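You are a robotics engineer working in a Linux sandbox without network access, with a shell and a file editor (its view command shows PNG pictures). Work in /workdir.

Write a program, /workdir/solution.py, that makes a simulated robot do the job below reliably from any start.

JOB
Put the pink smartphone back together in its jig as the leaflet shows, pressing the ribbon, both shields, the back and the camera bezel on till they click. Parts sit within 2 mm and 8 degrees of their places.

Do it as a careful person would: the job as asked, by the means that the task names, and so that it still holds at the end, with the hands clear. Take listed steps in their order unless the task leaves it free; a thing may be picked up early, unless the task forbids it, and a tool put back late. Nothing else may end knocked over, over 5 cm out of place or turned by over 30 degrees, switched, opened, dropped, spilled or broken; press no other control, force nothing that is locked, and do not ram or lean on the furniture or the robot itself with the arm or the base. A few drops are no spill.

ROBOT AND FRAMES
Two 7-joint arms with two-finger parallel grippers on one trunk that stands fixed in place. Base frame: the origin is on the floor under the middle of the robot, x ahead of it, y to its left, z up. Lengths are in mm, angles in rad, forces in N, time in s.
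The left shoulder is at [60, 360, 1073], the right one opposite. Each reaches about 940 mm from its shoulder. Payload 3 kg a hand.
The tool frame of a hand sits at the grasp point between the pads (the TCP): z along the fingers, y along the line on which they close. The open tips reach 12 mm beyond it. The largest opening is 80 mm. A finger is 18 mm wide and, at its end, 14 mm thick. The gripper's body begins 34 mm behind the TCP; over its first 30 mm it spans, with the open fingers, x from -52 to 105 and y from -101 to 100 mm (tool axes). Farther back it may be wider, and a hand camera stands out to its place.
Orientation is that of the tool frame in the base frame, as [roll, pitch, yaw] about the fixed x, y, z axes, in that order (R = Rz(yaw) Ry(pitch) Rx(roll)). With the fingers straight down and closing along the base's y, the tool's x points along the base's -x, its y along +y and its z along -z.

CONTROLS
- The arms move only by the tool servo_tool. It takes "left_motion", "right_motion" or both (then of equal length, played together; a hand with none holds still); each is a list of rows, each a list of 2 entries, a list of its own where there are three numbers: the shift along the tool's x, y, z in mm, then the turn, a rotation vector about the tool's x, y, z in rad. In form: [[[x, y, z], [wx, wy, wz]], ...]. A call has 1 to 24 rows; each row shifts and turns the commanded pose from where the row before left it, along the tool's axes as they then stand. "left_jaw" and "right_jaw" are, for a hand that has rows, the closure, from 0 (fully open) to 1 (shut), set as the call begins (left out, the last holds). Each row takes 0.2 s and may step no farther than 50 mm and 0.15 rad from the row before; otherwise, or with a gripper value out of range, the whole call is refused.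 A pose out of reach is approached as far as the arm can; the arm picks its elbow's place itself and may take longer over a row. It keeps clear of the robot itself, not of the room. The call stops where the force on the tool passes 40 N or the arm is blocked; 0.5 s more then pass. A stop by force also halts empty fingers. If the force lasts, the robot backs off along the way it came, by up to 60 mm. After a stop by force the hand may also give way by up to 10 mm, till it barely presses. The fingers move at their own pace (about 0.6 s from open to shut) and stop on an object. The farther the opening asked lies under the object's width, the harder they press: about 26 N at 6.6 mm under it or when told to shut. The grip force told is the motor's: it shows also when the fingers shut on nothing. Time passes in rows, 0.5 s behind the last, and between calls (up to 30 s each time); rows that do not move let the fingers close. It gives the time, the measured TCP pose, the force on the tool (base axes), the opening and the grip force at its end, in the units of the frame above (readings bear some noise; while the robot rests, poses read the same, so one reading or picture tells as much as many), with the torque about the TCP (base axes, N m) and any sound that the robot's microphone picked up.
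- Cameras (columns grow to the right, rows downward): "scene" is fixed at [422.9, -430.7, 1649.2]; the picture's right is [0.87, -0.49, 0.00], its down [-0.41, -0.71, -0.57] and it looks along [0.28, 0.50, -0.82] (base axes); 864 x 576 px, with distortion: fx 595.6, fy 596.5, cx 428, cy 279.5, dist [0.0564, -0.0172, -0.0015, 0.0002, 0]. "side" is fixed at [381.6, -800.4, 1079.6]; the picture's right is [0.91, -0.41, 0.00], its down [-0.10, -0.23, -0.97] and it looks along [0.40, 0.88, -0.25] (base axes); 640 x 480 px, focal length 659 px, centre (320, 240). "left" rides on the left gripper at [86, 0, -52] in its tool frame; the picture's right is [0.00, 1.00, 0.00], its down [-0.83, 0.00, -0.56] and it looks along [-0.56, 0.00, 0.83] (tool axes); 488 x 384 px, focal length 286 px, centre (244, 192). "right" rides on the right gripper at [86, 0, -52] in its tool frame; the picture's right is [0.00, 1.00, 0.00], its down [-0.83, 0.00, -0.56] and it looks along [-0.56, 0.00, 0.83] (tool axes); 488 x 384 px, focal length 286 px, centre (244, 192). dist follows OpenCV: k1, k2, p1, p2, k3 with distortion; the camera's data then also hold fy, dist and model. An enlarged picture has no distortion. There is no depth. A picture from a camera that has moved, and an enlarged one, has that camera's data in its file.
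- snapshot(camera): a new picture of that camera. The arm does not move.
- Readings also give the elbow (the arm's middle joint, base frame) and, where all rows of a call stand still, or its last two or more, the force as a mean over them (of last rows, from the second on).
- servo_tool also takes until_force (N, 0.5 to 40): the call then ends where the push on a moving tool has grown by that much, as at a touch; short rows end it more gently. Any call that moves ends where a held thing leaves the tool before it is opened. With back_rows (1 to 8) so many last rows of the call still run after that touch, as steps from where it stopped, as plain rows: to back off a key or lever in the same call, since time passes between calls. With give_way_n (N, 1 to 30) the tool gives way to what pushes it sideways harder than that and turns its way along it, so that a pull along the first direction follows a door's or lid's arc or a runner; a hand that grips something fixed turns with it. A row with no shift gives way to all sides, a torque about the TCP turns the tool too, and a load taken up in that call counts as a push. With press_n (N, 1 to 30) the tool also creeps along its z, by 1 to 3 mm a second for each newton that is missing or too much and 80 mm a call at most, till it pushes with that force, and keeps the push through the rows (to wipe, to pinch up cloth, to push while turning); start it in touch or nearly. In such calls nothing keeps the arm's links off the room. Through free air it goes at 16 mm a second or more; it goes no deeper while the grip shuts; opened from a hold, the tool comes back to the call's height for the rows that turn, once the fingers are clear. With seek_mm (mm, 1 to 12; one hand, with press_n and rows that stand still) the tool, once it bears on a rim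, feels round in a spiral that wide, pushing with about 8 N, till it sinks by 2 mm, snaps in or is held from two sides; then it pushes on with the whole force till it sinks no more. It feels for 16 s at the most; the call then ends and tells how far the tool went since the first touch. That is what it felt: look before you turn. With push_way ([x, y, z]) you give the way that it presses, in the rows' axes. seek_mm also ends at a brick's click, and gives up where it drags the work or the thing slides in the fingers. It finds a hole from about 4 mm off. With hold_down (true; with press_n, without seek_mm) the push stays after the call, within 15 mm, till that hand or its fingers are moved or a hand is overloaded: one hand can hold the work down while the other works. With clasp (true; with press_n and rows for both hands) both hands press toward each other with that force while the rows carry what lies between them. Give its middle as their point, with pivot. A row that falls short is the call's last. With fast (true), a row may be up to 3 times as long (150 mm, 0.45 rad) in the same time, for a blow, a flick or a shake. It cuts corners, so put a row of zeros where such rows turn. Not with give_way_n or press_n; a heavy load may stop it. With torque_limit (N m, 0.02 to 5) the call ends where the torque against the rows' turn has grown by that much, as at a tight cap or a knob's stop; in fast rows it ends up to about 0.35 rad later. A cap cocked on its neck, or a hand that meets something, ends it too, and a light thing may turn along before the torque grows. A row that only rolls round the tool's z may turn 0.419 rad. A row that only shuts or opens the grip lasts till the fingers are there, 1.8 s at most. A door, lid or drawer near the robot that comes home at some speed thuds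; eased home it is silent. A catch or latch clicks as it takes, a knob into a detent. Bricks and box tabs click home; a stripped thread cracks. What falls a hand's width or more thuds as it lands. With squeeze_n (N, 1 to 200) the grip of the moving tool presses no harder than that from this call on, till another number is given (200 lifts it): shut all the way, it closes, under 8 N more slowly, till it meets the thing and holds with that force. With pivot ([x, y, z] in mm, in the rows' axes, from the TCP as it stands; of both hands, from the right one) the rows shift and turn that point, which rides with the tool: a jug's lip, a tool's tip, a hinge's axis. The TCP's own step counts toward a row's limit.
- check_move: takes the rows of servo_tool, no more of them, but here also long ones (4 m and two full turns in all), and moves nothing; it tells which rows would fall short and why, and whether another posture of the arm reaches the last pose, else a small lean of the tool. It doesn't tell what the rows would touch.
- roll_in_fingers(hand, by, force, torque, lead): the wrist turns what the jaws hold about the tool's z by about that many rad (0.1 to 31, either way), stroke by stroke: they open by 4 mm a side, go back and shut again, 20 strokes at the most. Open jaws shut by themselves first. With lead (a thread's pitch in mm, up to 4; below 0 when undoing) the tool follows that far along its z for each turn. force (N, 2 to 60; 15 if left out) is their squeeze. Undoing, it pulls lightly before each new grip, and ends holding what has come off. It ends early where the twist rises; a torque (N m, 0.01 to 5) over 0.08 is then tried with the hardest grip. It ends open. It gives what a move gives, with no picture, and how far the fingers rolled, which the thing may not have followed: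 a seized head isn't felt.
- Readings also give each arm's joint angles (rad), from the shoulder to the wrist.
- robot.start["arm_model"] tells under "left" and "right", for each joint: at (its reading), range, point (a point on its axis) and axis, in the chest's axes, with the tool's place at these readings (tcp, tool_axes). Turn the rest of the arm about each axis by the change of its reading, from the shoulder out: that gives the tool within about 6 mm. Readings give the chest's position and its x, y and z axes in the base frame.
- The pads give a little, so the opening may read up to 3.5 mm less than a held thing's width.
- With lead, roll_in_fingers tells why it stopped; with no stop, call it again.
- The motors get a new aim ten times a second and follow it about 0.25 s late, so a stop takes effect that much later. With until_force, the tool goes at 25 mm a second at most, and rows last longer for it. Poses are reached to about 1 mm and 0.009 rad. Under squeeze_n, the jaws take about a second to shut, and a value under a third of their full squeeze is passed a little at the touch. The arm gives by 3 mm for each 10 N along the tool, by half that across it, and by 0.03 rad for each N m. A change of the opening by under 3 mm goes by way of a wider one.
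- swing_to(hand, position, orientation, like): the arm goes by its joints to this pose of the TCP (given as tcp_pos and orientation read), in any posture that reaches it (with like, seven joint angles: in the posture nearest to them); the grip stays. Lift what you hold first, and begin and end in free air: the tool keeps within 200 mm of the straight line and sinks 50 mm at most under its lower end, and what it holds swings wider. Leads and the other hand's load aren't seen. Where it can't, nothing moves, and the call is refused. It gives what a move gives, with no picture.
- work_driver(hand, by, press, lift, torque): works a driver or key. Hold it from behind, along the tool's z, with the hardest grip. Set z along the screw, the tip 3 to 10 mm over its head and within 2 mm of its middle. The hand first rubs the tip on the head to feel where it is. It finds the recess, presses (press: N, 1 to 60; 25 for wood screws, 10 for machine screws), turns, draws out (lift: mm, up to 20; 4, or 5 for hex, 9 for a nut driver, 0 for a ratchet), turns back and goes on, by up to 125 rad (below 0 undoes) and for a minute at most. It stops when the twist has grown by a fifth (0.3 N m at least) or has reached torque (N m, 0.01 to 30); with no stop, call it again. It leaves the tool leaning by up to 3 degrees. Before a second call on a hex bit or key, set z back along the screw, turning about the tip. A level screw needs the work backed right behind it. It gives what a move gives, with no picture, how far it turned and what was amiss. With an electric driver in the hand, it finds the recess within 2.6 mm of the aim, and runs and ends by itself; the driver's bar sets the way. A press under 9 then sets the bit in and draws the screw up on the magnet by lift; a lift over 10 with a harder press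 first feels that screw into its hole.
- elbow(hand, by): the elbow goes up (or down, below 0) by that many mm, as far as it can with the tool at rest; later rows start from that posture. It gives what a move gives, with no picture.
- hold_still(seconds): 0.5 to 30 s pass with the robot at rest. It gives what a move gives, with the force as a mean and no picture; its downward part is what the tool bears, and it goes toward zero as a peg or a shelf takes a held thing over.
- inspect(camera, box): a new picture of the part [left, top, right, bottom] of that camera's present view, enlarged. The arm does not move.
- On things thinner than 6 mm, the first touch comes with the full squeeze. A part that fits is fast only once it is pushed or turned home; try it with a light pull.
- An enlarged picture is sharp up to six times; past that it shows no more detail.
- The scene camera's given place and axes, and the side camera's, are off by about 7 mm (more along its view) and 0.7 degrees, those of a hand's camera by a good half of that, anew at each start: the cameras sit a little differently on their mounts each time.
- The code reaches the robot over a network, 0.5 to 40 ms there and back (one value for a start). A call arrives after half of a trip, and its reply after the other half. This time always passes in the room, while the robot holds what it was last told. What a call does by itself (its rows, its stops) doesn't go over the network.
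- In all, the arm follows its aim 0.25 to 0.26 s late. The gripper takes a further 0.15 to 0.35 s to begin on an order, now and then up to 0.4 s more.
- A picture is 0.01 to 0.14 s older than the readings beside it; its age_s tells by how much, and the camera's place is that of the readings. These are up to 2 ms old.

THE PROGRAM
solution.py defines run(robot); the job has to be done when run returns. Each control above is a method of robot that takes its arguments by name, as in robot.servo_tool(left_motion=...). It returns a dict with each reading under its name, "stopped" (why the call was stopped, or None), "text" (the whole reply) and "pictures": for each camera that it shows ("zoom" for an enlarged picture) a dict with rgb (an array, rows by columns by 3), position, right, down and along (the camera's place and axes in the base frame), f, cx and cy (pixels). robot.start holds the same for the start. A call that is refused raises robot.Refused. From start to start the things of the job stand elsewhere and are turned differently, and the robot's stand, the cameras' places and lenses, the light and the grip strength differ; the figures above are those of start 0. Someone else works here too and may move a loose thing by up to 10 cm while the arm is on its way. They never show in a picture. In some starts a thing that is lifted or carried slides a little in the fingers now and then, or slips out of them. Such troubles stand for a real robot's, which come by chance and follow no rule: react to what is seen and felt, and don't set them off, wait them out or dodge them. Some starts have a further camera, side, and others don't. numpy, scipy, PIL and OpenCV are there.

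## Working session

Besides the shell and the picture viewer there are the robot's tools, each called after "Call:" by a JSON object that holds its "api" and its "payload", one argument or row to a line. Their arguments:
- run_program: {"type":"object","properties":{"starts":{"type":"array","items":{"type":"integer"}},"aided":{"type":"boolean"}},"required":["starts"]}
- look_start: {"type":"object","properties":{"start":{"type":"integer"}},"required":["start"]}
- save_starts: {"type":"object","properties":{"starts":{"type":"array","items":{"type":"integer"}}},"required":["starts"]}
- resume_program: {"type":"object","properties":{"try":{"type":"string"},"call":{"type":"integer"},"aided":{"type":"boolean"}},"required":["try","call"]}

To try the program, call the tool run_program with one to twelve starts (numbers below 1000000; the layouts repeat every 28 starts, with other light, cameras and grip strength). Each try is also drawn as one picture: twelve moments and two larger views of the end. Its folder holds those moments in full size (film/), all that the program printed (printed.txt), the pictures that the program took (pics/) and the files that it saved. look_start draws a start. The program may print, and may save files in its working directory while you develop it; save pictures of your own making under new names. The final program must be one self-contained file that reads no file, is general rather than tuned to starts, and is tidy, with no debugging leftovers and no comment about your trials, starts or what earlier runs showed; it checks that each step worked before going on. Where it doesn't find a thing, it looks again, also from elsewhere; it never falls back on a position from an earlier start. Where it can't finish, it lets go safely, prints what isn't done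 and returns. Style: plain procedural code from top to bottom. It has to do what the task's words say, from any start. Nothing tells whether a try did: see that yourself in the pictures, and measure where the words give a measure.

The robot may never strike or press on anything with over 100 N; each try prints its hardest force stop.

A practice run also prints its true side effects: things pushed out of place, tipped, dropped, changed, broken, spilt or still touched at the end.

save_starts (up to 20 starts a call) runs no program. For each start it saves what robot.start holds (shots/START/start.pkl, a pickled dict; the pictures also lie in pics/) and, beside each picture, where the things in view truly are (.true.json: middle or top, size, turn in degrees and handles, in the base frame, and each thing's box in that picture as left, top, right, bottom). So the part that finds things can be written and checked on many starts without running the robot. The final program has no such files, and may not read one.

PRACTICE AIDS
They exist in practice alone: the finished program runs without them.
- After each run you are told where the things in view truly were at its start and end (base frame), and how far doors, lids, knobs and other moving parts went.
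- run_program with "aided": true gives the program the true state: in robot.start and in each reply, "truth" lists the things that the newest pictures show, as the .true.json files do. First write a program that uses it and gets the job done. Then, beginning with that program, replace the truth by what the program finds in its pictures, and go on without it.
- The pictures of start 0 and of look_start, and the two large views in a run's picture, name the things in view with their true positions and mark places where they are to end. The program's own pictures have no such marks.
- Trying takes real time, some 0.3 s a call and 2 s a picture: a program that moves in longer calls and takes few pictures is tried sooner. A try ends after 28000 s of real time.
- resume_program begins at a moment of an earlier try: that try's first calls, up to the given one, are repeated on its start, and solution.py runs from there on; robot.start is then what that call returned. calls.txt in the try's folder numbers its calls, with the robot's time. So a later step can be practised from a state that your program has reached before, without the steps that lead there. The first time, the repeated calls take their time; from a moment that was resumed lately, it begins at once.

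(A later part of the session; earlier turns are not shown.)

View /workdir/v/m0.png

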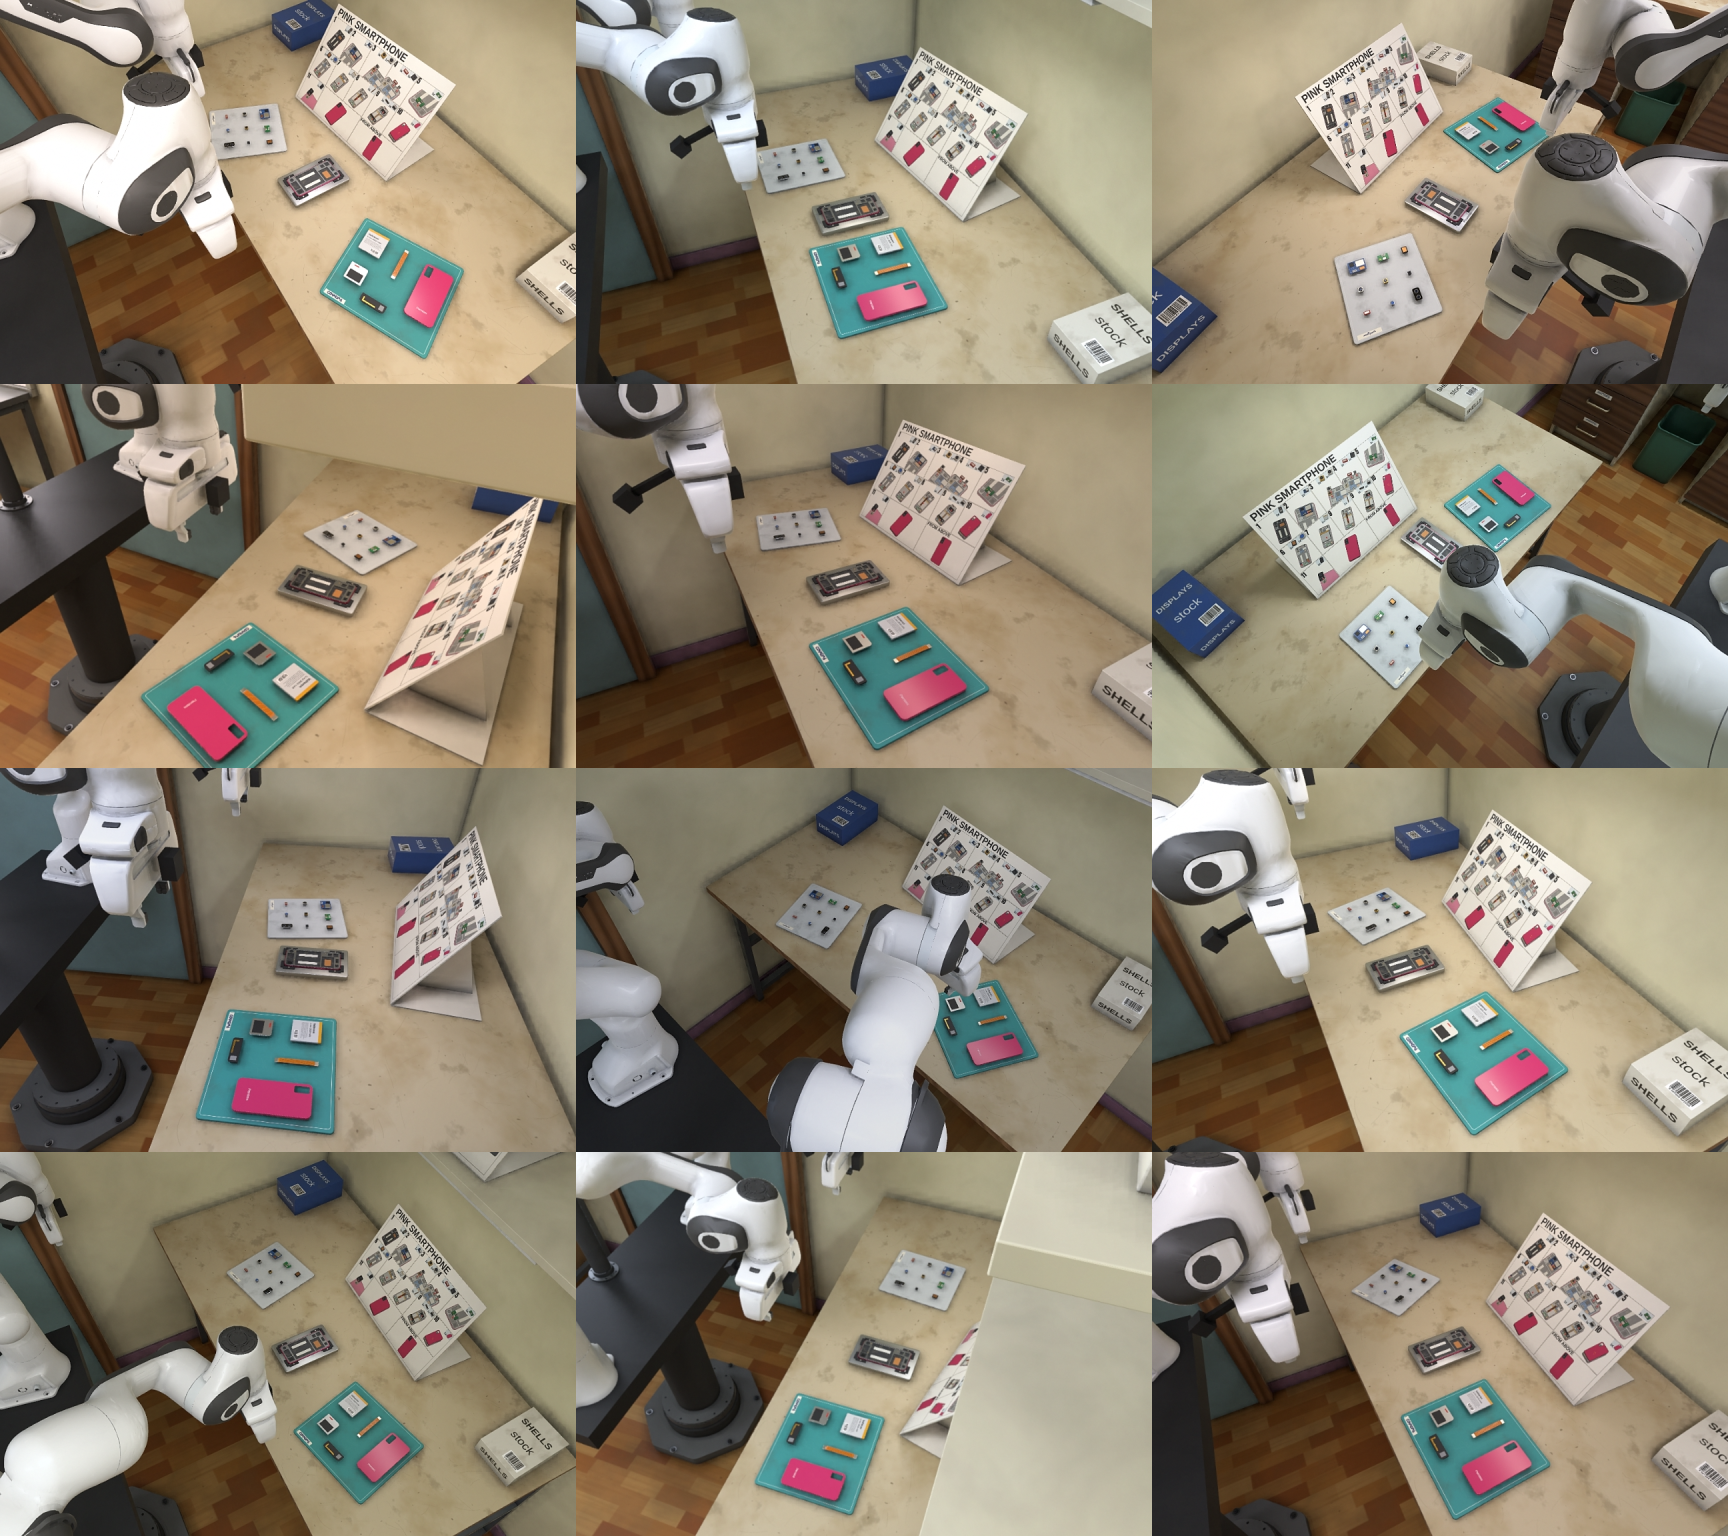

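```bash
cd /workdir; python3 -c "
import pickle,json,glob,cv2,numpy as np,scipy
for i in range(28):
    T={}
    for f in glob.glob(f'shots/{i}/pics/*.true.json'):
        for t in json.load(open(f))['things']: T[t['name']]=t
    print(i,[(n,t['centre'][:2],t['yaw']) for n,t in T.items() if 'chassis' in n or 'sorting' in n])
    if i<6:
        for n,t in T.items(): print('      ',n,t['centre'],t['yaw'],t['size'])
"
```

```text
0 [('white sorting board', [741.0, 342.0], -111.0), ('pink phone chassis', [815.0, 80.0], -90.0)]
       blue logic board [818.0, 368.0, 754.0] -111.0 [40.0, 30.0, 2.0]
       green socket board [795.0, 309.0, 754.0] -111.0 [26.0, 16.0, 2.0]
       loudspeaker module [775.0, 258.0, 755.0] -111.0 [14.0, 17.0, 4.0]
       large silver camera [762.0, 397.0, 756.0] -111.0 [12.0, 12.0, 5.0]
       gold wide camera [741.0, 342.0, 756.0] -111.0 [10.0, 10.0, 5.0]
       small black camera [720.0, 288.0, 755.0] -111.0 [8.0, 8.0, 4.0]
       red earpiece [710.0, 417.0, 755.0] -111.0 [14.0, 7.0, 3.0]
       coin motor [689.0, 363.0, 755.0] -111.0 [10.0, 10.0, 3.0]
       silver flat battery [837.0, -162.0, 755.0] -64.0 [56.0, 62.0, 4.0]
       orange ribbon strip [858.0, -236.0, 753.0] -64.0 [10.0, 85.0, 3.0]
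       steel upper shield [753.0, -203.0, 755.0] -64.0 [44.0, 45.0, 3.0]
       black lower shield [743.0, -279.0, 755.0] -64.0 [60.0, 20.0, 3.0]
       pink back shell [864.0, -327.0, 756.0] -64.0 [66.0, 138.0, 5.0]
       camera bezel [668.0, 309.0, 754.0] -111.0 [17.0, 31.0, 3.0]
       white sorting board [741.0, 342.0, 746.0] -111.0 [200.0, 220.0, 13.0]
       pink phone chassis [815.0, 80.0, 757.0] -90.0 [66.0, 138.0, 6.0]
1 [('white sorting board', [694.0, 231.0], -90.0), ('teal sorting board', [751.0, -235.0], -91.0)]
       blue logic board [756.0, 283.0, 754.0] -90.0 [40.0, 30.0, 2.0]
       green socket board [755.0, 219.0, 754.0] -90.0 [26.0, 16.0, 2.0]
       loudspeaker module [755.0, 165.0, 755.0] -90.0 [14.0, 17.0, 4.0]
       large silver camera [694.0, 289.0, 756.0] -90.0 [12.0, 12.0, 5.0]
       gold wide camera [694.0, 231.0, 756.0] -90.0 [10.0, 10.0, 5.0]
       small black camera [693.0, 173.0, 755.0] -90.0 [8.0, 8.0, 4.0]
       red earpiece [638.0, 290.0, 755.0] -90.0 [14.0, 7.0, 3.0]
       coin motor [638.0, 231.0, 755.0] -90.0 [10.0, 10.0, 3.0]
       silver flat battery [811.0, -158.0, 755.0] -91.0 [56.0, 62.0, 4.0]
       orange ribbon strip [795.0, -234.0, 753.0] -91.0 [10.0, 85.0, 3.0]
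       steel upper shield [717.0, -156.0, 755.0] -91.0 [44.0, 45.0, 3.0]
       black lower shield [674.0, -219.0, 755.0] -91.0 [60.0, 20.0, 3.0]
       pink back shell [760.0, -317.0, 756.0] -91.0 [66.0, 138.0, 5.0]
       camera bezel [637.0, 174.0, 754.0] -90.0 [17.0, 31.0, 3.0]
       white sorting board [694.0, 231.0, 746.0] -90.0 [200.0, 220.0, 13.0]
       teal sorting board [751.0, -235.0, 748.0] -91.0 [260.0, 240.0, 17.0]
2 [('teal sorting board', [777.0, -264.0], -105.0), ('pink phone chassis', [765.0, 80.0], -90.0)]
       blue logic board [828.0, 347.0, 754.0] -125.0 [40.0, 30.0, 2.0]
       green socket board [792.0, 295.0, 754.0] -125.0 [26.0, 16.0, 2.0]
       loudspeaker module [761.0, 251.0, 755.0] -125.0 [14.0, 17.0, 4.0]
       large silver camera [781.0, 388.0, 756.0] -125.0 [12.0, 12.0, 5.0]
       gold wide camera [748.0, 340.0, 756.0] -125.0 [10.0, 10.0, 5.0]
       small black camera [715.0, 293.0, 755.0] -125.0 [8.0, 8.0, 4.0]
       red earpiece [735.0, 420.0, 755.0] -125.0 [14.0, 7.0, 3.0]
       coin motor [702.0, 372.0, 755.0] -125.0 [10.0, 10.0, 3.0]
       silver flat battery [853.0, -203.0, 755.0] -105.0 [56.0, 62.0, 4.0]
       orange ribbon strip [820.0, -273.0, 753.0] -105.0 [10.0, 85.0, 3.0]
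       steel upper shield [762.0, -179.0, 755.0] -105.0 [44.0, 45.0, 3.0]
       black lower shield [705.0, -230.0, 755.0] -105.0 [60.0, 20.0, 3.0]
       pink back shell [765.0, -346.0, 756.0] -105.0 [66.0, 138.0, 5.0]
       camera bezel [669.0, 325.0, 754.0] -125.0 [17.0, 31.0, 3.0]
       teal sorting board [777.0, -264.0, 748.0] -105.0 [260.0, 240.0, 17.0]
       pink phone chassis [765.0, 80.0, 757.0] -90.0 [66.0, 138.0, 6.0]
3 [('teal sorting board', [741.0, -288.0], -109.0), ('pink phone chassis', [765.0, 30.0], -90.0)]
       blue logic board [851.0, 279.0, 754.0] -116.0 [40.0, 30.0, 2.0]
       green socket board [822.0, 222.0, 754.0] -116.0 [26.0, 16.0, 2.0]
       loudspeaker module [799.0, 173.0, 755.0] -116.0 [14.0, 17.0, 4.0]
       large silver camera [798.0, 312.0, 756.0] -116.0 [12.0, 12.0, 5.0]
       gold wide camera [772.0, 260.0, 756.0] -116.0 [10.0, 10.0, 5.0]
       small black camera [747.0, 208.0, 755.0] -116.0 [8.0, 8.0, 4.0]
       red earpiece [748.0, 337.0, 755.0] -116.0 [14.0, 7.0, 3.0]
       coin motor [722.0, 285.0, 755.0] -116.0 [10.0, 10.0, 3.0]
       silver flat battery [821.0, -233.0, 755.0] -109.0 [56.0, 62.0, 4.0]
       orange ribbon strip [783.0, -300.0, 753.0] -109.0 [10.0, 85.0, 3.0]
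       steel upper shield [732.0, -203.0, 755.0] -109.0 [44.0, 45.0, 3.0]
       black lower shield [672.0, -250.0, 755.0] -109.0 [60.0, 20.0, 3.0]
       pink back shell [724.0, -369.0, 756.0] -109.0 [66.0, 138.0, 5.0]
       camera bezel [696.0, 233.0, 754.0] -116.0 [17.0, 31.0, 3.0]
       teal sorting board [741.0, -288.0, 748.0] -109.0 [260.0, 240.0, 17.0]
       pink phone chassis [765.0, 30.0, 757.0] -90.0 [66.0, 138.0, 6.0]
4 [('white sorting board', [744.0, 386.0], -101.0), ('teal sorting board', [735.0, -194.0], -87.0), ('pink phone chassis', [765.0, 80.0], -90.0)]
       blue logic board [814.0, 425.0, 754.0] -101.0 [40.0, 30.0, 2.0]
       green socket board [802.0, 362.0, 754.0] -101.0 [26.0, 16.0, 2.0]
       loudspeaker module [792.0, 309.0, 755.0] -101.0 [14.0, 17.0, 4.0]
       large silver camera [755.0, 443.0, 756.0] -101.0 [12.0, 12.0, 5.0]
       gold wide camera [744.0, 386.0, 756.0] -101.0 [10.0, 10.0, 5.0]
       red earpiece [700.0, 453.0, 755.0] -101.0 [14.0, 7.0, 3.0]
       coin motor [689.0, 396.0, 755.0] -101.0 [10.0, 10.0, 3.0]
       silver flat battery [788.0, -113.0, 755.0] -87.0 [56.0, 62.0, 4.0]
       orange ribbon strip [779.0, -190.0, 753.0] -87.0 [10.0, 85.0, 3.0]
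       steel upper shield [695.0, -118.0, 755.0] -87.0 [44.0, 45.0, 3.0]
       black lower shield [656.0, -185.0, 755.0] -87.0 [60.0, 20.0, 3.0]
       pink back shell [750.0, -276.0, 756.0] -87.0 [66.0, 138.0, 5.0]
       camera bezel [678.0, 339.0, 754.0] -101.0 [17.0, 31.0, 3.0]
       white sorting board [744.0, 386.0, 746.0] -101.0 [200.0, 220.0, 13.0]
       teal sorting board [735.0, -194.0, 748.0] -87.0 [260.0, 240.0, 17.0]
       pink phone chassis [765.0, 80.0, 757.0] -90.0 [66.0, 138.0, 6.0]
5 [('white sorting board', [714.0, 367.0], -91.0)]
       blue logic board [777.0, 418.0, 754.0] -91.0 [40.0, 30.0, 2.0]
       green socket board [776.0, 354.0, 754.0] -91.0 [26.0, 16.0, 2.0]
       loudspeaker module [775.0, 300.0, 755.0] -91.0 [14.0, 17.0, 4.0]
       large silver camera [715.0, 425.0, 756.0] -91.0 [12.0, 12.0, 5.0]
       gold wide camera [714.0, 367.0, 756.0] -91.0 [10.0, 10.0, 5.0]
       small black camera [713.0, 309.0, 755.0] -91.0 [8.0, 8.0, 4.0]
       red earpiece [659.0, 426.0, 755.0] -91.0 [14.0, 7.0, 3.0]
       coin motor [658.0, 368.0, 755.0] -91.0 [10.0, 10.0, 3.0]
       silver flat battery [817.0, -98.0, 755.0] -98.0 [56.0, 62.0, 4.0]
       orange ribbon strip [793.0, -171.0, 753.0] -98.0 [10.0, 85.0, 3.0]
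       steel upper shield [724.0, -84.0, 755.0] -98.0 [44.0, 45.0, 3.0]
       black lower shield [674.0, -142.0, 755.0] -98.0 [60.0, 20.0, 3.0]
       pink back shell [747.0, -249.0, 756.0] -98.0 [66.0, 138.0, 5.0]
       camera bezel [657.0, 310.0, 754.0] -91.0 [17.0, 31.0, 3.0]
       white sorting board [714.0, 367.0, 746.0] -91.0 [200.0, 220.0, 13.0]
6 [('white sorting board', [782.0, 186.0], -82.0), ('teal sorting board', [759.0, -331.0], -90.0), ('pink phone chassis', [815.0, -20.0], -90.0)]
7 [('teal sorting board', [739.0, -208.0], -120.0), ('pink phone chassis', [765.0, 80.0], -90.0)]
8 [('white sorting board', [782.0, 237.0], -76.0), ('pink phone chassis', [765.0, -20.0], -90.0)]
9 [('teal sorting board', [757.0, -236.0], -77.0), ('pink phone chassis', [765.0, 80.0], -90.0)]
10 [('teal sorting board', [710.0, -331.0], -88.0), ('pink phone chassis', [765.0, -20.0], -90.0), ('white sorting board', [781.0, 314.0], -95.0)]
11 [('white sorting board', [758.0, 351.0], -62.0)]
12 [('white sorting board', [784.0, 388.0], -53.0), ('pink phone chassis', [765.0, 80.0], -90.0)]
13 [('white sorting board', [746.0, 211.0], -112.0), ('teal sorting board', [778.0, -243.0], -99.0)]
14 [('teal sorting board', [701.0, -95.0], -80.0)]
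15 [('pink phone chassis', [765.0, -20.0], -90.0)]
16 [('white sorting board', [741.0, 267.0], -91.0), ('teal sorting board', [770.0, -264.0], -113.0)]
17 [('teal sorting board', [793.0, -225.0], -69.0), ('pink phone chassis', [815.0, 30.0], -90.0)]
18 [('white sorting board', [749.0, 202.0], -73.0), ('teal sorting board', [789.0, -358.0], -60.0)]
19 [('white sorting board', [758.0, 347.0], -113.0)]
20 [('teal sorting board', [715.0, -161.0], -100.0)]
21 [('teal sorting board', [689.0, -284.0], -86.0), ('pink phone chassis', [765.0, 30.0], -90.0)]
22 [('white sorting board', [760.0, 319.0], -128.0), ('teal sorting board', [774.0, -196.0], -107.0)]
23 [('teal sorting board', [707.0, -223.0], -70.0), ('white sorting board', [731.0, 339.0], -110.0)]
24 [('pink phone chassis', [765.0, -20.0], -90.0), ('teal sorting board', [756.0, -322.0], -84.0), ('white sorting board', [747.0, 291.0], -102.0)]
25 [('white sorting board', [746.0, 285.0], -61.0), ('teal sorting board', [772.0, -309.0], -62.0), ('pink phone chassis', [815.0, -20.0], -90.0)]
26 [('teal sorting board', [775.0, -334.0], -97.0), ('white sorting board', [701.0, 194.0], -76.0)]
27 [('teal sorting board', [721.0, -139.0], -86.0), ('white sorting board', [755.0, 403.0], -51.0), ('pink phone chassis', [765.0, 80.0], -90.0)]
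```

```bash
cd /workdir; cat > solution.py <<'E'
import numpy as np, cv2, time
def run(robot):
    def sv(n,r):
        p=r['pictures']['zoom']; print(n,{k:(v if k!='rgb' else v.shape) for k,v in p.items()})
        cv2.imwrite(n+'.png',p['rgb'][:,:,::-1])
    sv('a',robot.inspect(camera='side',box=[330,95,570,295]))
    sv('b',robot.inspect(camera='scene',box=[430,0,700,275]))
    r=robot.inspect(camera='scene',box=[410,220,530,320]); sv('c',r)
    print(r['text']); print(r.keys())
E
```

```text
(no output)
```

Call:
{"api": "run_program", "payload": {
  "starts": [0]
}}

```text
start 0: the program ran to its end; ended at 0 s after 3 calls; force stops 0; side effects: none; picture: runs/003_start0/film.png
truly, at the start (base frame, mm): blue logic board middle [818.0, 368.0, 754.0], turned -111.0 degrees; green socket board middle [795.0, 309.0, 754.0], turned -111.0 degrees; loudspeaker module middle [775.0, 258.0, 755.0], turned -111.0 degrees; large silver camera middle [762.0, 397.0, 756.0], turned -111.0 degrees; gold wide camera middle [741.0, 342.0, 756.0], turned -111.0 degrees; small black camera middle [720.0, 288.0, 755.0], turned -111.0 degrees; red earpiece middle [710.0, 417.0, 755.0], turned -111.0 degrees; coin motor middle [689.0, 363.0, 755.0], turned -111.0 degrees; silver flat battery middle [837.0, -162.0, 755.0], turned -64.0 degrees; orange ribbon strip middle [858.0, -236.0, 753.0], turned -64.0 degrees; steel upper shield middle [753.0, -203.0, 755.0], turned -64.0 degrees; black lower shield middle [743.0, -279.0, 755.0], turned -64.0 degrees; pink back shell middle [864.0, -327.0, 756.0], turned -64.0 degrees; camera bezel middle [668.0, 309.0, 754.0], turned -111.0 degrees; white sorting board middle [741.0, 342.0, 746.0], turned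 -111.0 degrees; pink phone chassis middle [815.0, 80.0, 757.0], turned -90.0 degrees
truly, at the end (base frame, mm): blue logic board middle [818.0, 368.0, 754.0], turned -111.0 degrees; green socket board middle [795.0, 309.0, 754.0], turned -111.0 degrees; loudspeaker module middle [775.0, 258.0, 755.0], turned -111.0 degrees; large silver camera middle [762.0, 397.0, 756.0], turned -111.0 degrees; gold wide camera middle [741.0, 342.0, 756.0], turned -111.0 degrees; small black camera middle [720.0, 288.0, 755.0], turned -111.0 degrees; red earpiece middle [710.0, 417.0, 755.0], turned -111.0 degrees; coin motor middle [689.0, 363.0, 755.0], turned -111.0 degrees; silver flat battery middle [837.0, -162.0, 755.0], turned -64.0 degrees; orange ribbon strip middle [858.0, -236.0, 753.0], turned -64.0 degrees; steel upper shield middle [753.0, -203.0, 755.0], turned -64.0 degrees; black lower shield middle [743.0, -279.0, 755.0], turned -64.0 degrees; pink back shell middle [864.0, -327.0, 756.0], turned -64.0 degrees; camera bezel middle [668.0, 309.0, 754.0], turned -111.0 degrees; white sorting board middle [741.0, 342.0, 746.0], turned -111.0 degrees; pink phone chassis middle [815.0, 80.0, 757.0], turned -90.0 degrees
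a {'position': array([ 381.6, -800.4, 1079.6]), 'right': array([ 0.912 , -0.4103,  0.    ]), 'down': array([-0.1026, -0.2281, -0.9682]), 'along': array([ 0.3972,  0.883 , -0.2501]), 'f': 1582.5, 'cx': 8.0, 'cy': 348.0, 'age_s': 0.066, 'rgb': (480, 640, 3)}
b {'position': array([ 422.9, -430.7, 1649.2]), 'right': array([ 0.8691, -0.4946,  0.    ]), 'down': array([-0.4063, -0.7138, -0.5704]), 'along': array([ 0.2821,  0.4957, -0.8214]), 'f': 1265.4, 'cx': 144.1, 'cy': 584.9, 'age_s': 0.039, 'rgb': (576, 864, 3)}
c {'position': array([ 422.9, -430.7, 1649.2]), 'right': array([ 0.8691, -0.4946,  0.    ]), 'down': array([-0.4063, -0.7138, -0.5704]), 'along': array([ 0.2821,  0.4957, -0.8214]), 'f': 3437.8, 'cx': 189.9, 'cy': 342.4, 'age_s': 0.099, 'rgb': (576, 864, 3)}
5.77 times; it has an f, cx and cy of its own
dict_keys(['stopped', 'text', '5.77 times; it has an f, cx and cy of its own', 'pictures'])
```

```bash
cd /workdir; ls -R runs/003_start0; cat runs/003_start0/calls.txt
```

```text
runs/003_start0:
a.png
b.png
c.png
calls.txt
film
film.png
pics
printed.txt
solution.py

runs/003_start0/film:
00_0s.png
01_0s.png
02_0s.png
03_0s.png
04_0s.png
05_0s.png
06_0s.png
07_0s.png
08_0s.png
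09_0s.png
10_0s.png
11_0s.png

runs/003_start0/pics:
000_left.json
000_left.png
000_right.json
000_right.png
000_scene.json
000_scene.png
000_side.json
000_side.png
001_zoom.json
001_zoom.png
002_zoom.json
002_zoom.png
003_zoom.json
003_zoom.png
1 0.0 s inspect
2 0.1 s inspect
3 0.1 s inspect
```

View /workdir/runs/003_start0/b.png

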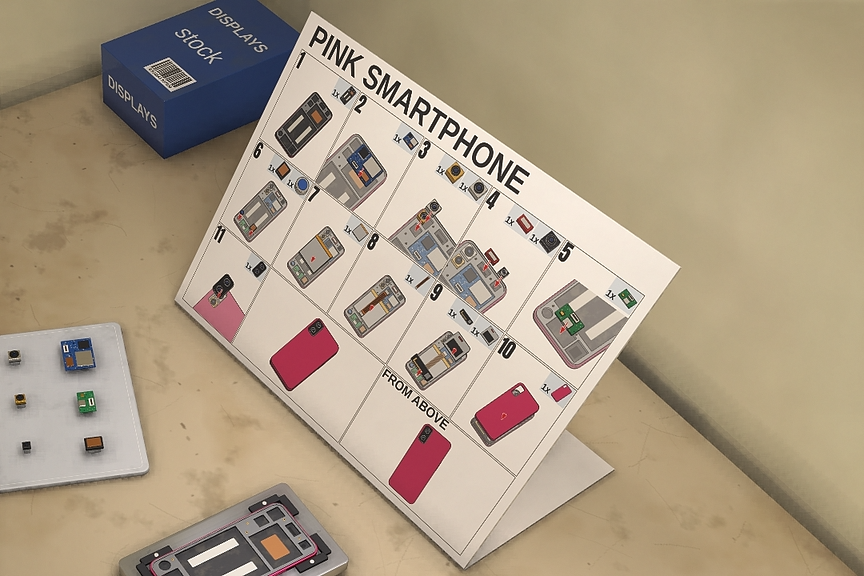

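View /workdir/runs/003_start0/c.png

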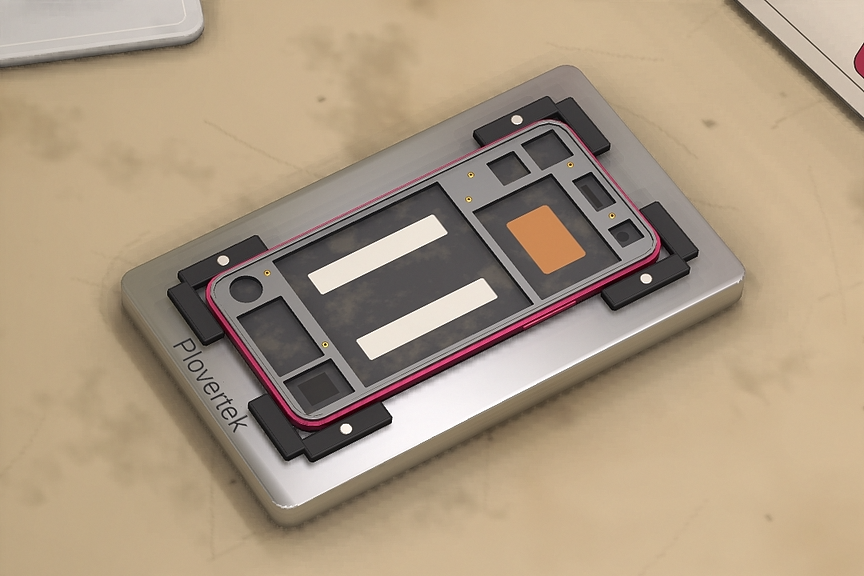

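```bash
cd /workdir; cat > lib0.py <<'E'
import numpy as np, cv2, time
from scipy.spatial.transform import Rotation as Rot
S={}
def pose(h):
    r=S['r']; return np.array(r[h+'_tcp_pos'],float), Rot.from_euler('xyz',r[h+'_orientation']).as_matrix()
def down(yaw,pitch=0):
    # yaw 0: tool x along -x base. pitch>0: fingers lean forward
    return Rot.from_euler('z',yaw).as_matrix()@Rot.from_euler('y',-pitch).as_matrix()@np.diag([-1.,1,-1])
def rows_to(p0,R0,p1,R1,step=40,turn=0.12):
    w=Rot.from_matrix(R0.T@R1).as_rotvec()
    n=max(1,int(np.ceil(max(np.linalg.norm(p1-p0)/step,np.linalg.norm(w)/turn))))
    out=[]
    for i in range(n):
        R=R0@Rot.from_rotvec(w*i/n).as_matrix()
        out.append([(R.T@(p1-p0)/n).tolist(),(w/n).tolist()])
    return out
def move(robot,h,p,R,jaw=None,step=40,**kw):
    p0,R0=pose(h)
    rows=rows_to(p0,R0,np.array(p,float),R,step)
    for i in range(0,len(rows),24):
        a={h+'_motion':rows[i:i+24]}
        if jaw is not None: a[h+'_jaw']=jaw
        t=time.time()
        r=robot.servo_tool(**a,**kw); S['r']=r
    q,Q=pose(h)
    print('move',h,np.round(p,1),'err',np.round(q-p,2),np.round(Rot.from_matrix(Q@R.T).as_rotvec(),4),r['stopped'],'F',r[h+'_wrist_force'],'w',r[h+'_grip_width'],r['time_s'],list(r.get('pictures',{})))
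    return r
def zoom(robot,cam,box,name):
    r=robot.inspect(camera=cam,box=[int(b) for b in box]); p=r['pictures']['zoom']
    cv2.imwrite(name+'.png',p['rgb'][:,:,::-1]); return p
def proj(p,X):
    d=np.asarray(X,float)-p['position']; z=d@p['along']
    return np.stack([p['cx']+p['f']*(d@p['right'])/z,p['cy']+p['f']*(d@p['down'])/z],-1)
E
cat lib0.py > solution.py; cat >> solution.py <<'E'
def run(robot):
    S['r']=robot.start
    r=move(robot,'left',[585,450,1022],down(0))
    print(r['text'])
    r=move(robot,'right',[720,100,1000],down(0,0.55))
    print(r['text'])
    r=robot.snapshot(camera='right'); print(r['text'])
    cv2.imwrite('snap.png',r['pictures']['right']['rgb'][::-1,::-1,::-1])
    for i in range(3):
        for j in range(3):
            zoom(robot,'right',[60+i*120,30+j*100,60+i*120+127,30+j*100+100],f'z{i}{j}')
E
```

```text
(no output)
```

Call:
{"api": "run_program", "payload": {
  "starts": [0]
}}

```text
start 0: the program ran to its end; ended at 4 s after 12 calls; force stops 0; side effects: none; picture: runs/004_start0/film.png
truly, at the start (base frame, mm): blue logic board middle [818.0, 368.0, 754.0], turned -111.0 degrees; green socket board middle [795.0, 309.0, 754.0], turned -111.0 degrees; loudspeaker module middle [775.0, 258.0, 755.0], turned -111.0 degrees; large silver camera middle [762.0, 397.0, 756.0], turned -111.0 degrees; gold wide camera middle [741.0, 342.0, 756.0], turned -111.0 degrees; small black camera middle [720.0, 288.0, 755.0], turned -111.0 degrees; red earpiece middle [710.0, 417.0, 755.0], turned -111.0 degrees; coin motor middle [689.0, 363.0, 755.0], turned -111.0 degrees; silver flat battery middle [837.0, -162.0, 755.0], turned -64.0 degrees; orange ribbon strip middle [858.0, -236.0, 753.0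], turned -64.0 degrees; steel upper shield middle [753.0, -203.0, 755.0], turned -64.0 degrees; black lower shield middle [743.0, -279.0, 755.0], turned -64.0 degrees; pink back shell middle [864.0, -327.0, 756.0], turned -64.0 degrees; camera bezel middle [668.0, 309.0, 754.0], turned -111.0 degrees; white sorting board middle [741.0, 342.0, 746.0], turned -111.0 degrees; pink phone chassis middle [815.0, 80.0, 757.0], turned -90.0 degrees
truly, at the end (base frame, mm): blue logic board middle [818.0, 368.0, 754.0], turned -111.0 degrees; green socket board middle [795.0, 309.0, 754.0], turned -111.0 degrees; loudspeaker module middle [775.0, 258.0, 755.0], turned -111.0 degrees; large silver camera middle [762.0, 397.0, 756.0], turned -111.0 degrees; gold wide camera middle [741.0, 342.0, 756.0], turned -111.0 degrees; small black camera middle [720.0, 288.0, 755.0], turned -111.0 degrees; red earpiece middle [710.0, 417.0, 755.0], turned -111.0 degrees; coin motor middle [689.0, 363.0, 755.0], turned -111.0 degrees; silver flat battery middle [837.0, -162.0, 755.0], turned -64.0 degrees; orange ribbon strip middle [858.0, -236.0, 753.0], turned -64.0 degrees; steel upper shield middle [753.0, -203.0, 755.0], turned -64.0 degrees; black lower shield middle [743.0, -279.0, 755.0], turned -64.0 degrees; pink back shell middle [864.0, -327.0, 756.0], turned -64.0 degrees; camera bezel middle [668.0, 309.0, 754.0], turned -111.0 degrees; pink phone chassis middle [815.0, 80.0, 757.0], turned -90.0 degrees; aluminium phone jig middle [815.0, 80.0, 749.0], turned -90.0 degrees
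move left [ 585  450 1022] err [ 0.2 -0.1 -1.1] [-0.0036  0.     -0.0006] None F [0.7, -0.6, 0.2] w 80.1 1.4 []
time_s: 1.4
left_tcp_pos: [585.2, 449.9, 1020.9]
left_orientation: [-3.138, 0.0, 3.141]
left_wrist_force: [0.7, -0.6, 0.2]
left_wrist_torque: [0.05, 0.01, 0.0]
left_grip_width: 80.1
left_grasp_force: 0.2
left_joint angles: [-0.065, 0.012, -0.106, 2.19, 0.005, 0.941, -0.175]
left_elbow: [144.6, 373.0, 1385.0]
right_tcp_pos: [478.7, -79.1, 1069.8]
right_orientation: [-3.141, 0.0, 3.142]
right_wrist_force: [0.4, -1.2, -0.1]
right_wrist_torque: [0.01, -0.02, 0.0]
right_grip_width: 80.1
right_grasp_force: 0.0
right_joint angles: [0.522, -0.126, 0.066, 2.218, 0.009, 1.049, 0.585]
right_elbow: [94.4, -334.9, 1396.0]
left joints allow a turn about the tool's z of: [3.316, -2.094]
chest position: [-0.2, -0.1, 1073.0]
chest axes: [[1.0, 0.0001, 0.0], [-0.0001, 1.0, 0.0002], [0.0, -0.0002, 1.0]]
move right [ 720  100 1000] err [-0.3  1.4  0.1] [-0.0014 -0.     -0.0004] None F [-0.4, 0.1, 0.8] w 80.1 3.6 []
time_s: 3.6
left_tcp_pos: [585.1, 450.9, 1020.6]
left_orientation: [3.142, 0.0, -3.142]
left_wrist_force: [-1.1, 1.0, -1.0]
left_wrist_torque: [0.0, 0.03, -0.02]
left_grip_width: 80.1
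left_grasp_force: 0.0
left_joint angles: [-0.065, 0.01, -0.106, 2.19, 0.002, 0.939, -0.171]
left_elbow: [144.6, 373.0, 1385.0]
right_tcp_pos: [719.7, 101.4, 1000.1]
right_orientation: [-3.14, 0.55, 3.142]
right_wrist_force: [-0.4, 0.1, 0.8]
right_wrist_torque: [0.01, -0.04, 0.0]
right_grip_width: 80.1
right_grasp_force: 0.2
right_joint angles: [0.672, 0.689, -0.03, 1.384, -0.501, 0.679, 0.986]
right_elbow: [269.6, -197.5, 1265.4]
right joints allow a turn about the tool's z of: [1.745, -4.887]
chest position: [0.0, 0.2, 1073.0]
chest axes: [[1.0, 0.0001, -0.0001], [-0.0001, 1.0, 0.0], [0.0001, 0.0, 1.0]]
taken
```

View /workdir/runs/004_start0/snap.png

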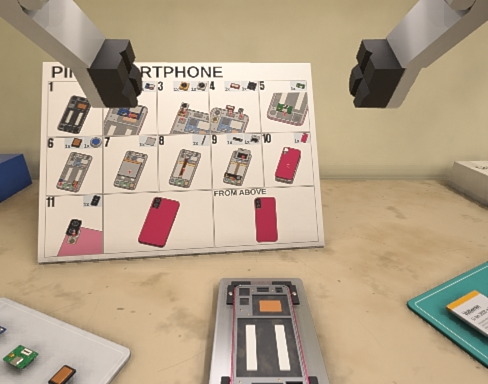

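```bash
cd /workdir; cat lib0.py > solution.py; cat >> solution.py <<'E'
def run(robot):
    S['r']=robot.start
    r=move(robot,'left',[585,450,1022],down(0))
    r=move(robot,'right',[720,100,1000],down(0,0.55))
    r=move(robot,'right',[720,100,1000],down(0,0.70))
    r=robot.snapshot(camera='right'); 
    cv2.imwrite('snap.png',r['pictures']['right']['rgb'][::-1,::-1,::-1])
    for i in range(3):
        for j in range(2):
            x0,y0=40+i*90,120+j*55
            zoom(robot,'right',[488-x0-110,384-y0-86,488-x0,384-y0],f'z{j}{i}')
    zoom(robot,'right',[488-20-130,384-225-100,488-20,384-225],f'z20')
    zoom(robot,'right',[488-200-130,384-215-100,488-200,384-215],f'z21')
E
```

```text
(no output)
```

Call:
{"api": "run_program", "payload": {
  "starts": [0]
}}

```text
start 0: the program ran to its end; ended at 5 s after 12 calls; force stops 0; side effects: none; picture: runs/005_start0/film.png
truly, at the start (base frame, mm): blue logic board middle [818.0, 368.0, 754.0], turned -111.0 degrees; green socket board middle [795.0, 309.0, 754.0], turned -111.0 degrees; loudspeaker module middle [775.0, 258.0, 755.0], turned -111.0 degrees; large silver camera middle [762.0, 397.0, 756.0], turned -111.0 degrees; gold wide camera middle [741.0, 342.0, 756.0], turned -111.0 degrees; small black camera middle [720.0, 288.0, 755.0], turned -111.0 degrees; red earpiece middle [710.0, 417.0, 755.0], turned -111.0 degrees; coin motor middle [689.0, 363.0, 755.0], turned -111.0 degrees; silver flat battery middle [837.0, -162.0, 755.0], turned -64.0 degrees; orange ribbon strip middle [858.0, -236.0, 753.0], turned -64.0 degrees; steel upper shield middle [753.0, -203.0, 755.0], turned -64.0 degrees; black lower shield middle [743.0, -279.0, 755.0], turned -64.0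 degrees; pink back shell middle [864.0, -327.0, 756.0], turned -64.0 degrees; camera bezel middle [668.0, 309.0, 754.0], turned -111.0 degrees; white sorting board middle [741.0, 342.0, 746.0], turned -111.0 degrees; pink phone chassis middle [815.0, 80.0, 757.0], turned -90.0 degrees
truly, at the end (base frame, mm): blue logic board middle [818.0, 368.0, 754.0], turned -111.0 degrees; green socket board middle [795.0, 309.0, 754.0], turned -111.0 degrees; loudspeaker module middle [775.0, 258.0, 755.0], turned -111.0 degrees; large silver camera middle [762.0, 397.0, 756.0], turned -111.0 degrees; gold wide camera middle [741.0, 342.0, 756.0], turned -111.0 degrees; small black camera middle [720.0, 288.0, 755.0], turned -111.0 degrees; red earpiece middle [710.0, 417.0, 755.0], turned -111.0 degrees; coin motor middle [689.0, 363.0, 755.0], turned -111.0 degrees; silver flat battery middle [837.0, -162.0, 755.0], turned -64.0 degrees; orange ribbon strip middle [858.0, -236.0, 753.0], turned -64.0 degrees; steel upper shield middle [753.0, -203.0, 755.0], turned -64.0 degrees; black lower shield middle [743.0, -279.0, 755.0], turned -64.0 degrees; pink back shell middle [864.0, -327.0, 756.0], turned -64.0 degrees; camera bezel middle [668.0, 309.0, 754.0], turned -111.0 degrees; pink phone chassis middle [815.0, 80.0, 757.0], turned -90.0 degrees; aluminium phone jig middle [815.0, 80.0, 749.0], turned -90.0 degrees
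move left [ 585  450 1022] err [ 0.5  0.8 -1.3] [-0.0036  0.     -0.0006] None F [0.9, -0.2, 0.1] w 80.1 1.4 []
move right [ 720  100 1000] err [-0.7  1.8  1.7] [-0.0014  0.005   0.0008] None F [-0.6, 0.0, 1.6] w 80.1 3.5 []
move right [ 720  100 1000] err [ 0.9 -0.8 -0.8] [ 0.0012 -0.      0.0006] None F [0.0, 0.1, 0.2] w 80.1 4.4 []
```

```bash
cd /workdir/runs; cd $(ls -d */ | tail -1); pwd; python3 -c "
import cv2,numpy as np
L=lambda n:cv2.imread(n+'.png')[::-1,::-1]
cv2.imwrite('/workdir/v/a.png',np.vstack([np.hstack([L(f'z{j}{i}') for i in range(3)]) for j in range(2)]+[np.hstack([L('z20'),L('z21'),cv2.imread('snap.png')])]))
"
```

```text
/workdir/runs/005_start0
```

View /workdir/v/a.png

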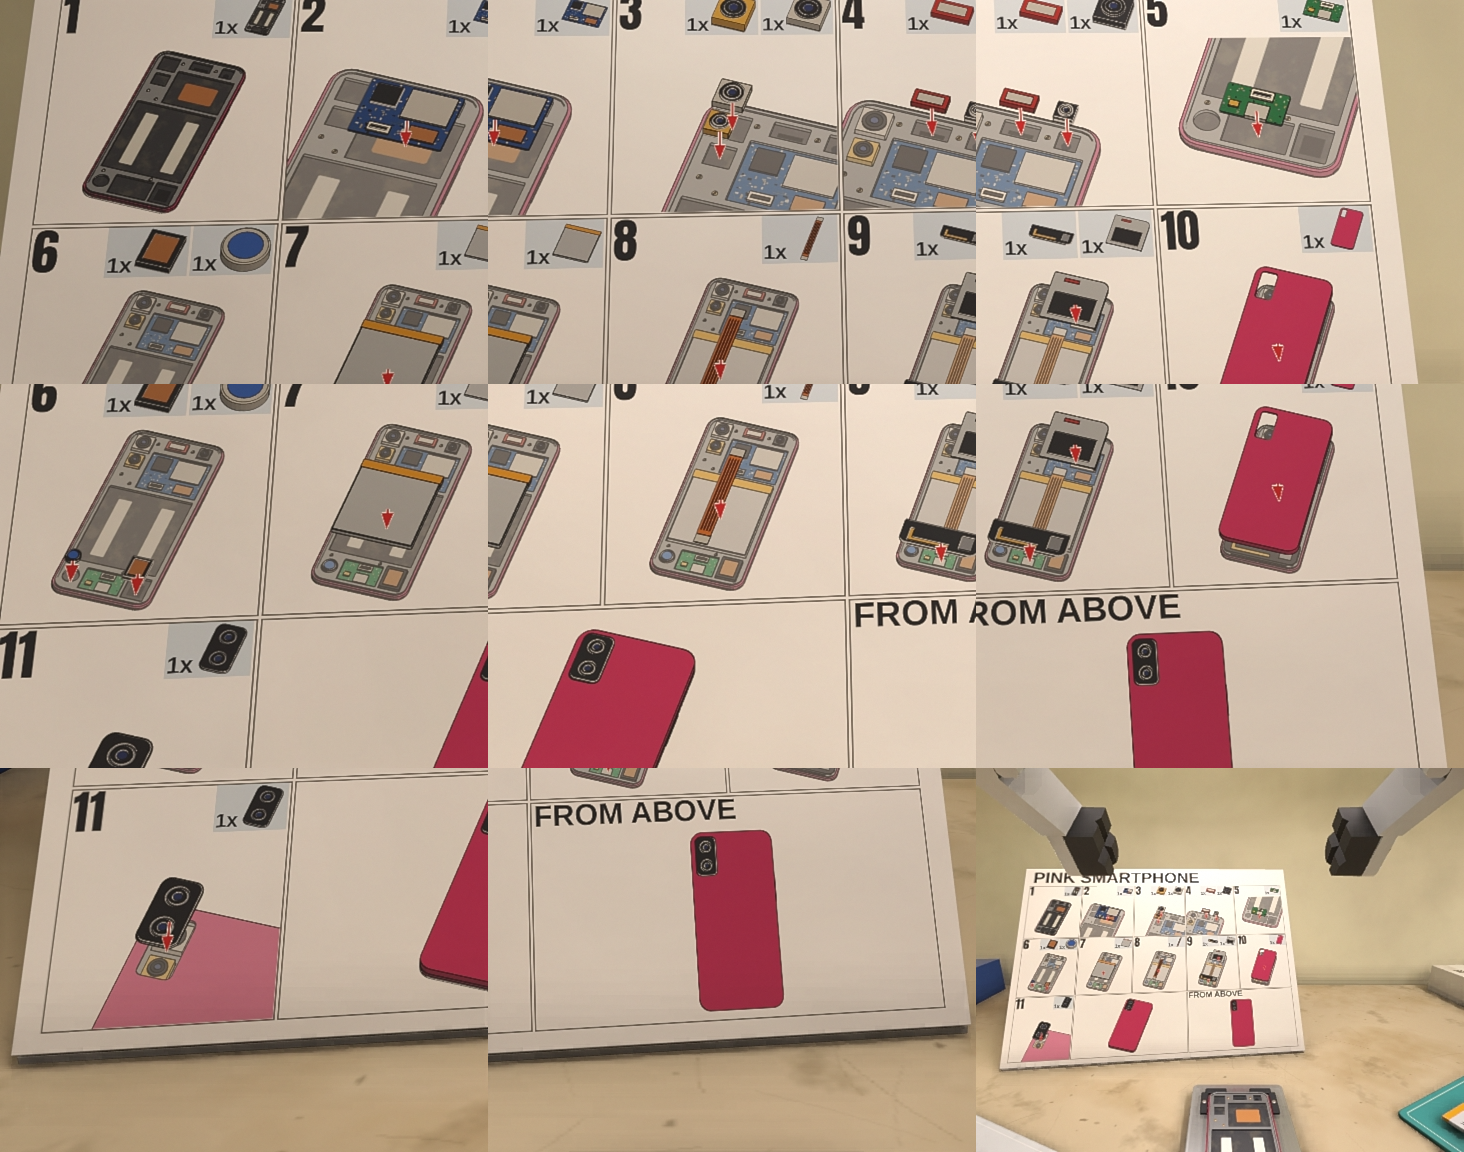

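```bash
cd /workdir; cat >> lib0.py <<'E'
import pickle
def look(robot,cam,X,mm,name,p=None):
    q,Q=pose(cam)
    c={'position':q+Q@[86.4,0,-52],'right':Q@[0,1,0],'down':Q@[-0.826,0,-0.5635],'along':Q@[-0.5635,0,0.826],'f':286,'cx':244,'cy':192}
    u=proj(c,X); d=(np.asarray(X)-c['position'])@c['along']
    hh=max(32,mm/2*286/d); hw=hh*488/384
    u=np.clip(u,[hw,hh],[488-hw,384-hh])
    r=robot.inspect(camera=cam,box=[int(round(v)) for v in (u[0]-hw,u[1]-hh,u[0]+hw,u[1]+hh)]); p=r['pictures']['zoom']
    cv2.imwrite(name+'.png',p['rgb'][::-1,::-1,::-1])
    pickle.dump((p,q,Q,r.get('truth')),open(name+'.pkl','wb'))
    return r
E
cat lib0.py > solution.py; cat >> solution.py <<'E'
def run(robot):
    S['r']=robot.start
    print(robot.start['truth'])
    r=move(robot,'left',[585,450,1022],down(0))
    r=move(robot,'right',[800,80,950],down(0))
    R=down(0,-0.5)
    r=move(robot,'right',np.array([815,80,920])-R@[86,0,-52],R)
    r=look(robot,'right',[815,80,760],160,'ch'); print(r.get('truth'))
    for i,x in enumerate([770,815,860]):
        r=move(robot,'right',np.array([x-5,80,900])-R@[86,0,-52],R)
        look(robot,'right',[x,80,760],60,f'ch{i}')
    r=move(robot,'right',[700,-200,950],down(0))
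    T={'bat':[837,-162,757],'rib':[858,-236,754],'up':[753,-203,756],'lo':[743,-279,756],'back':[864,-327,758]}
    for n,X in T.items():
        r=move(robot,'right',np.array([X[0]-5,X[1],920])-R@[86,0,-52],R)
        look(robot,'right',X,{'back':150,'rib':95,'bat':90}.get(n,70),n)
    r=move(robot,'right',[700,-200,950],down(0))
    for n,X in T.items():
        R=down(0,0.6)
        r=move(robot,'right',np.array([X[0]-150,X[1],820])-R@[86,0,-52]+[0,0,20],R)
        look(robot,'right',X,{'back':100,'rib':70,'bat':70}.get(n,50),n+'_s')
    r=move(robot,'right',[700,-200,950],down(0))
    T={'logic':[818,368,755],'sock':[795,309,755],'spk':[775,258,757],'sil':[762,397,758],'gold':[741,342,758],'blk':[720,288,757],'ear':[710,417,756],'coin':[689,363,756],'bez':[668,309,756]}
    R=down(0,-0.5)
    for n,X in T.items():
        r=move(robot,'left',np.array([X[0]-5,X[1],900])-R@[86,0,-52],R)
        look(robot,'left',X,{'logic':50,'bez':40}.get(n,30),n)
    for n,X in T.items():
        R=down(0,0.6)
        r=move(robot,'left',np.array([X[0]-150,X[1],820])-R@[86,0,-52]+[0,0,20],R)
        look(robot,'left',X,30,n+'_s')
E
```

```text
(no output)
```

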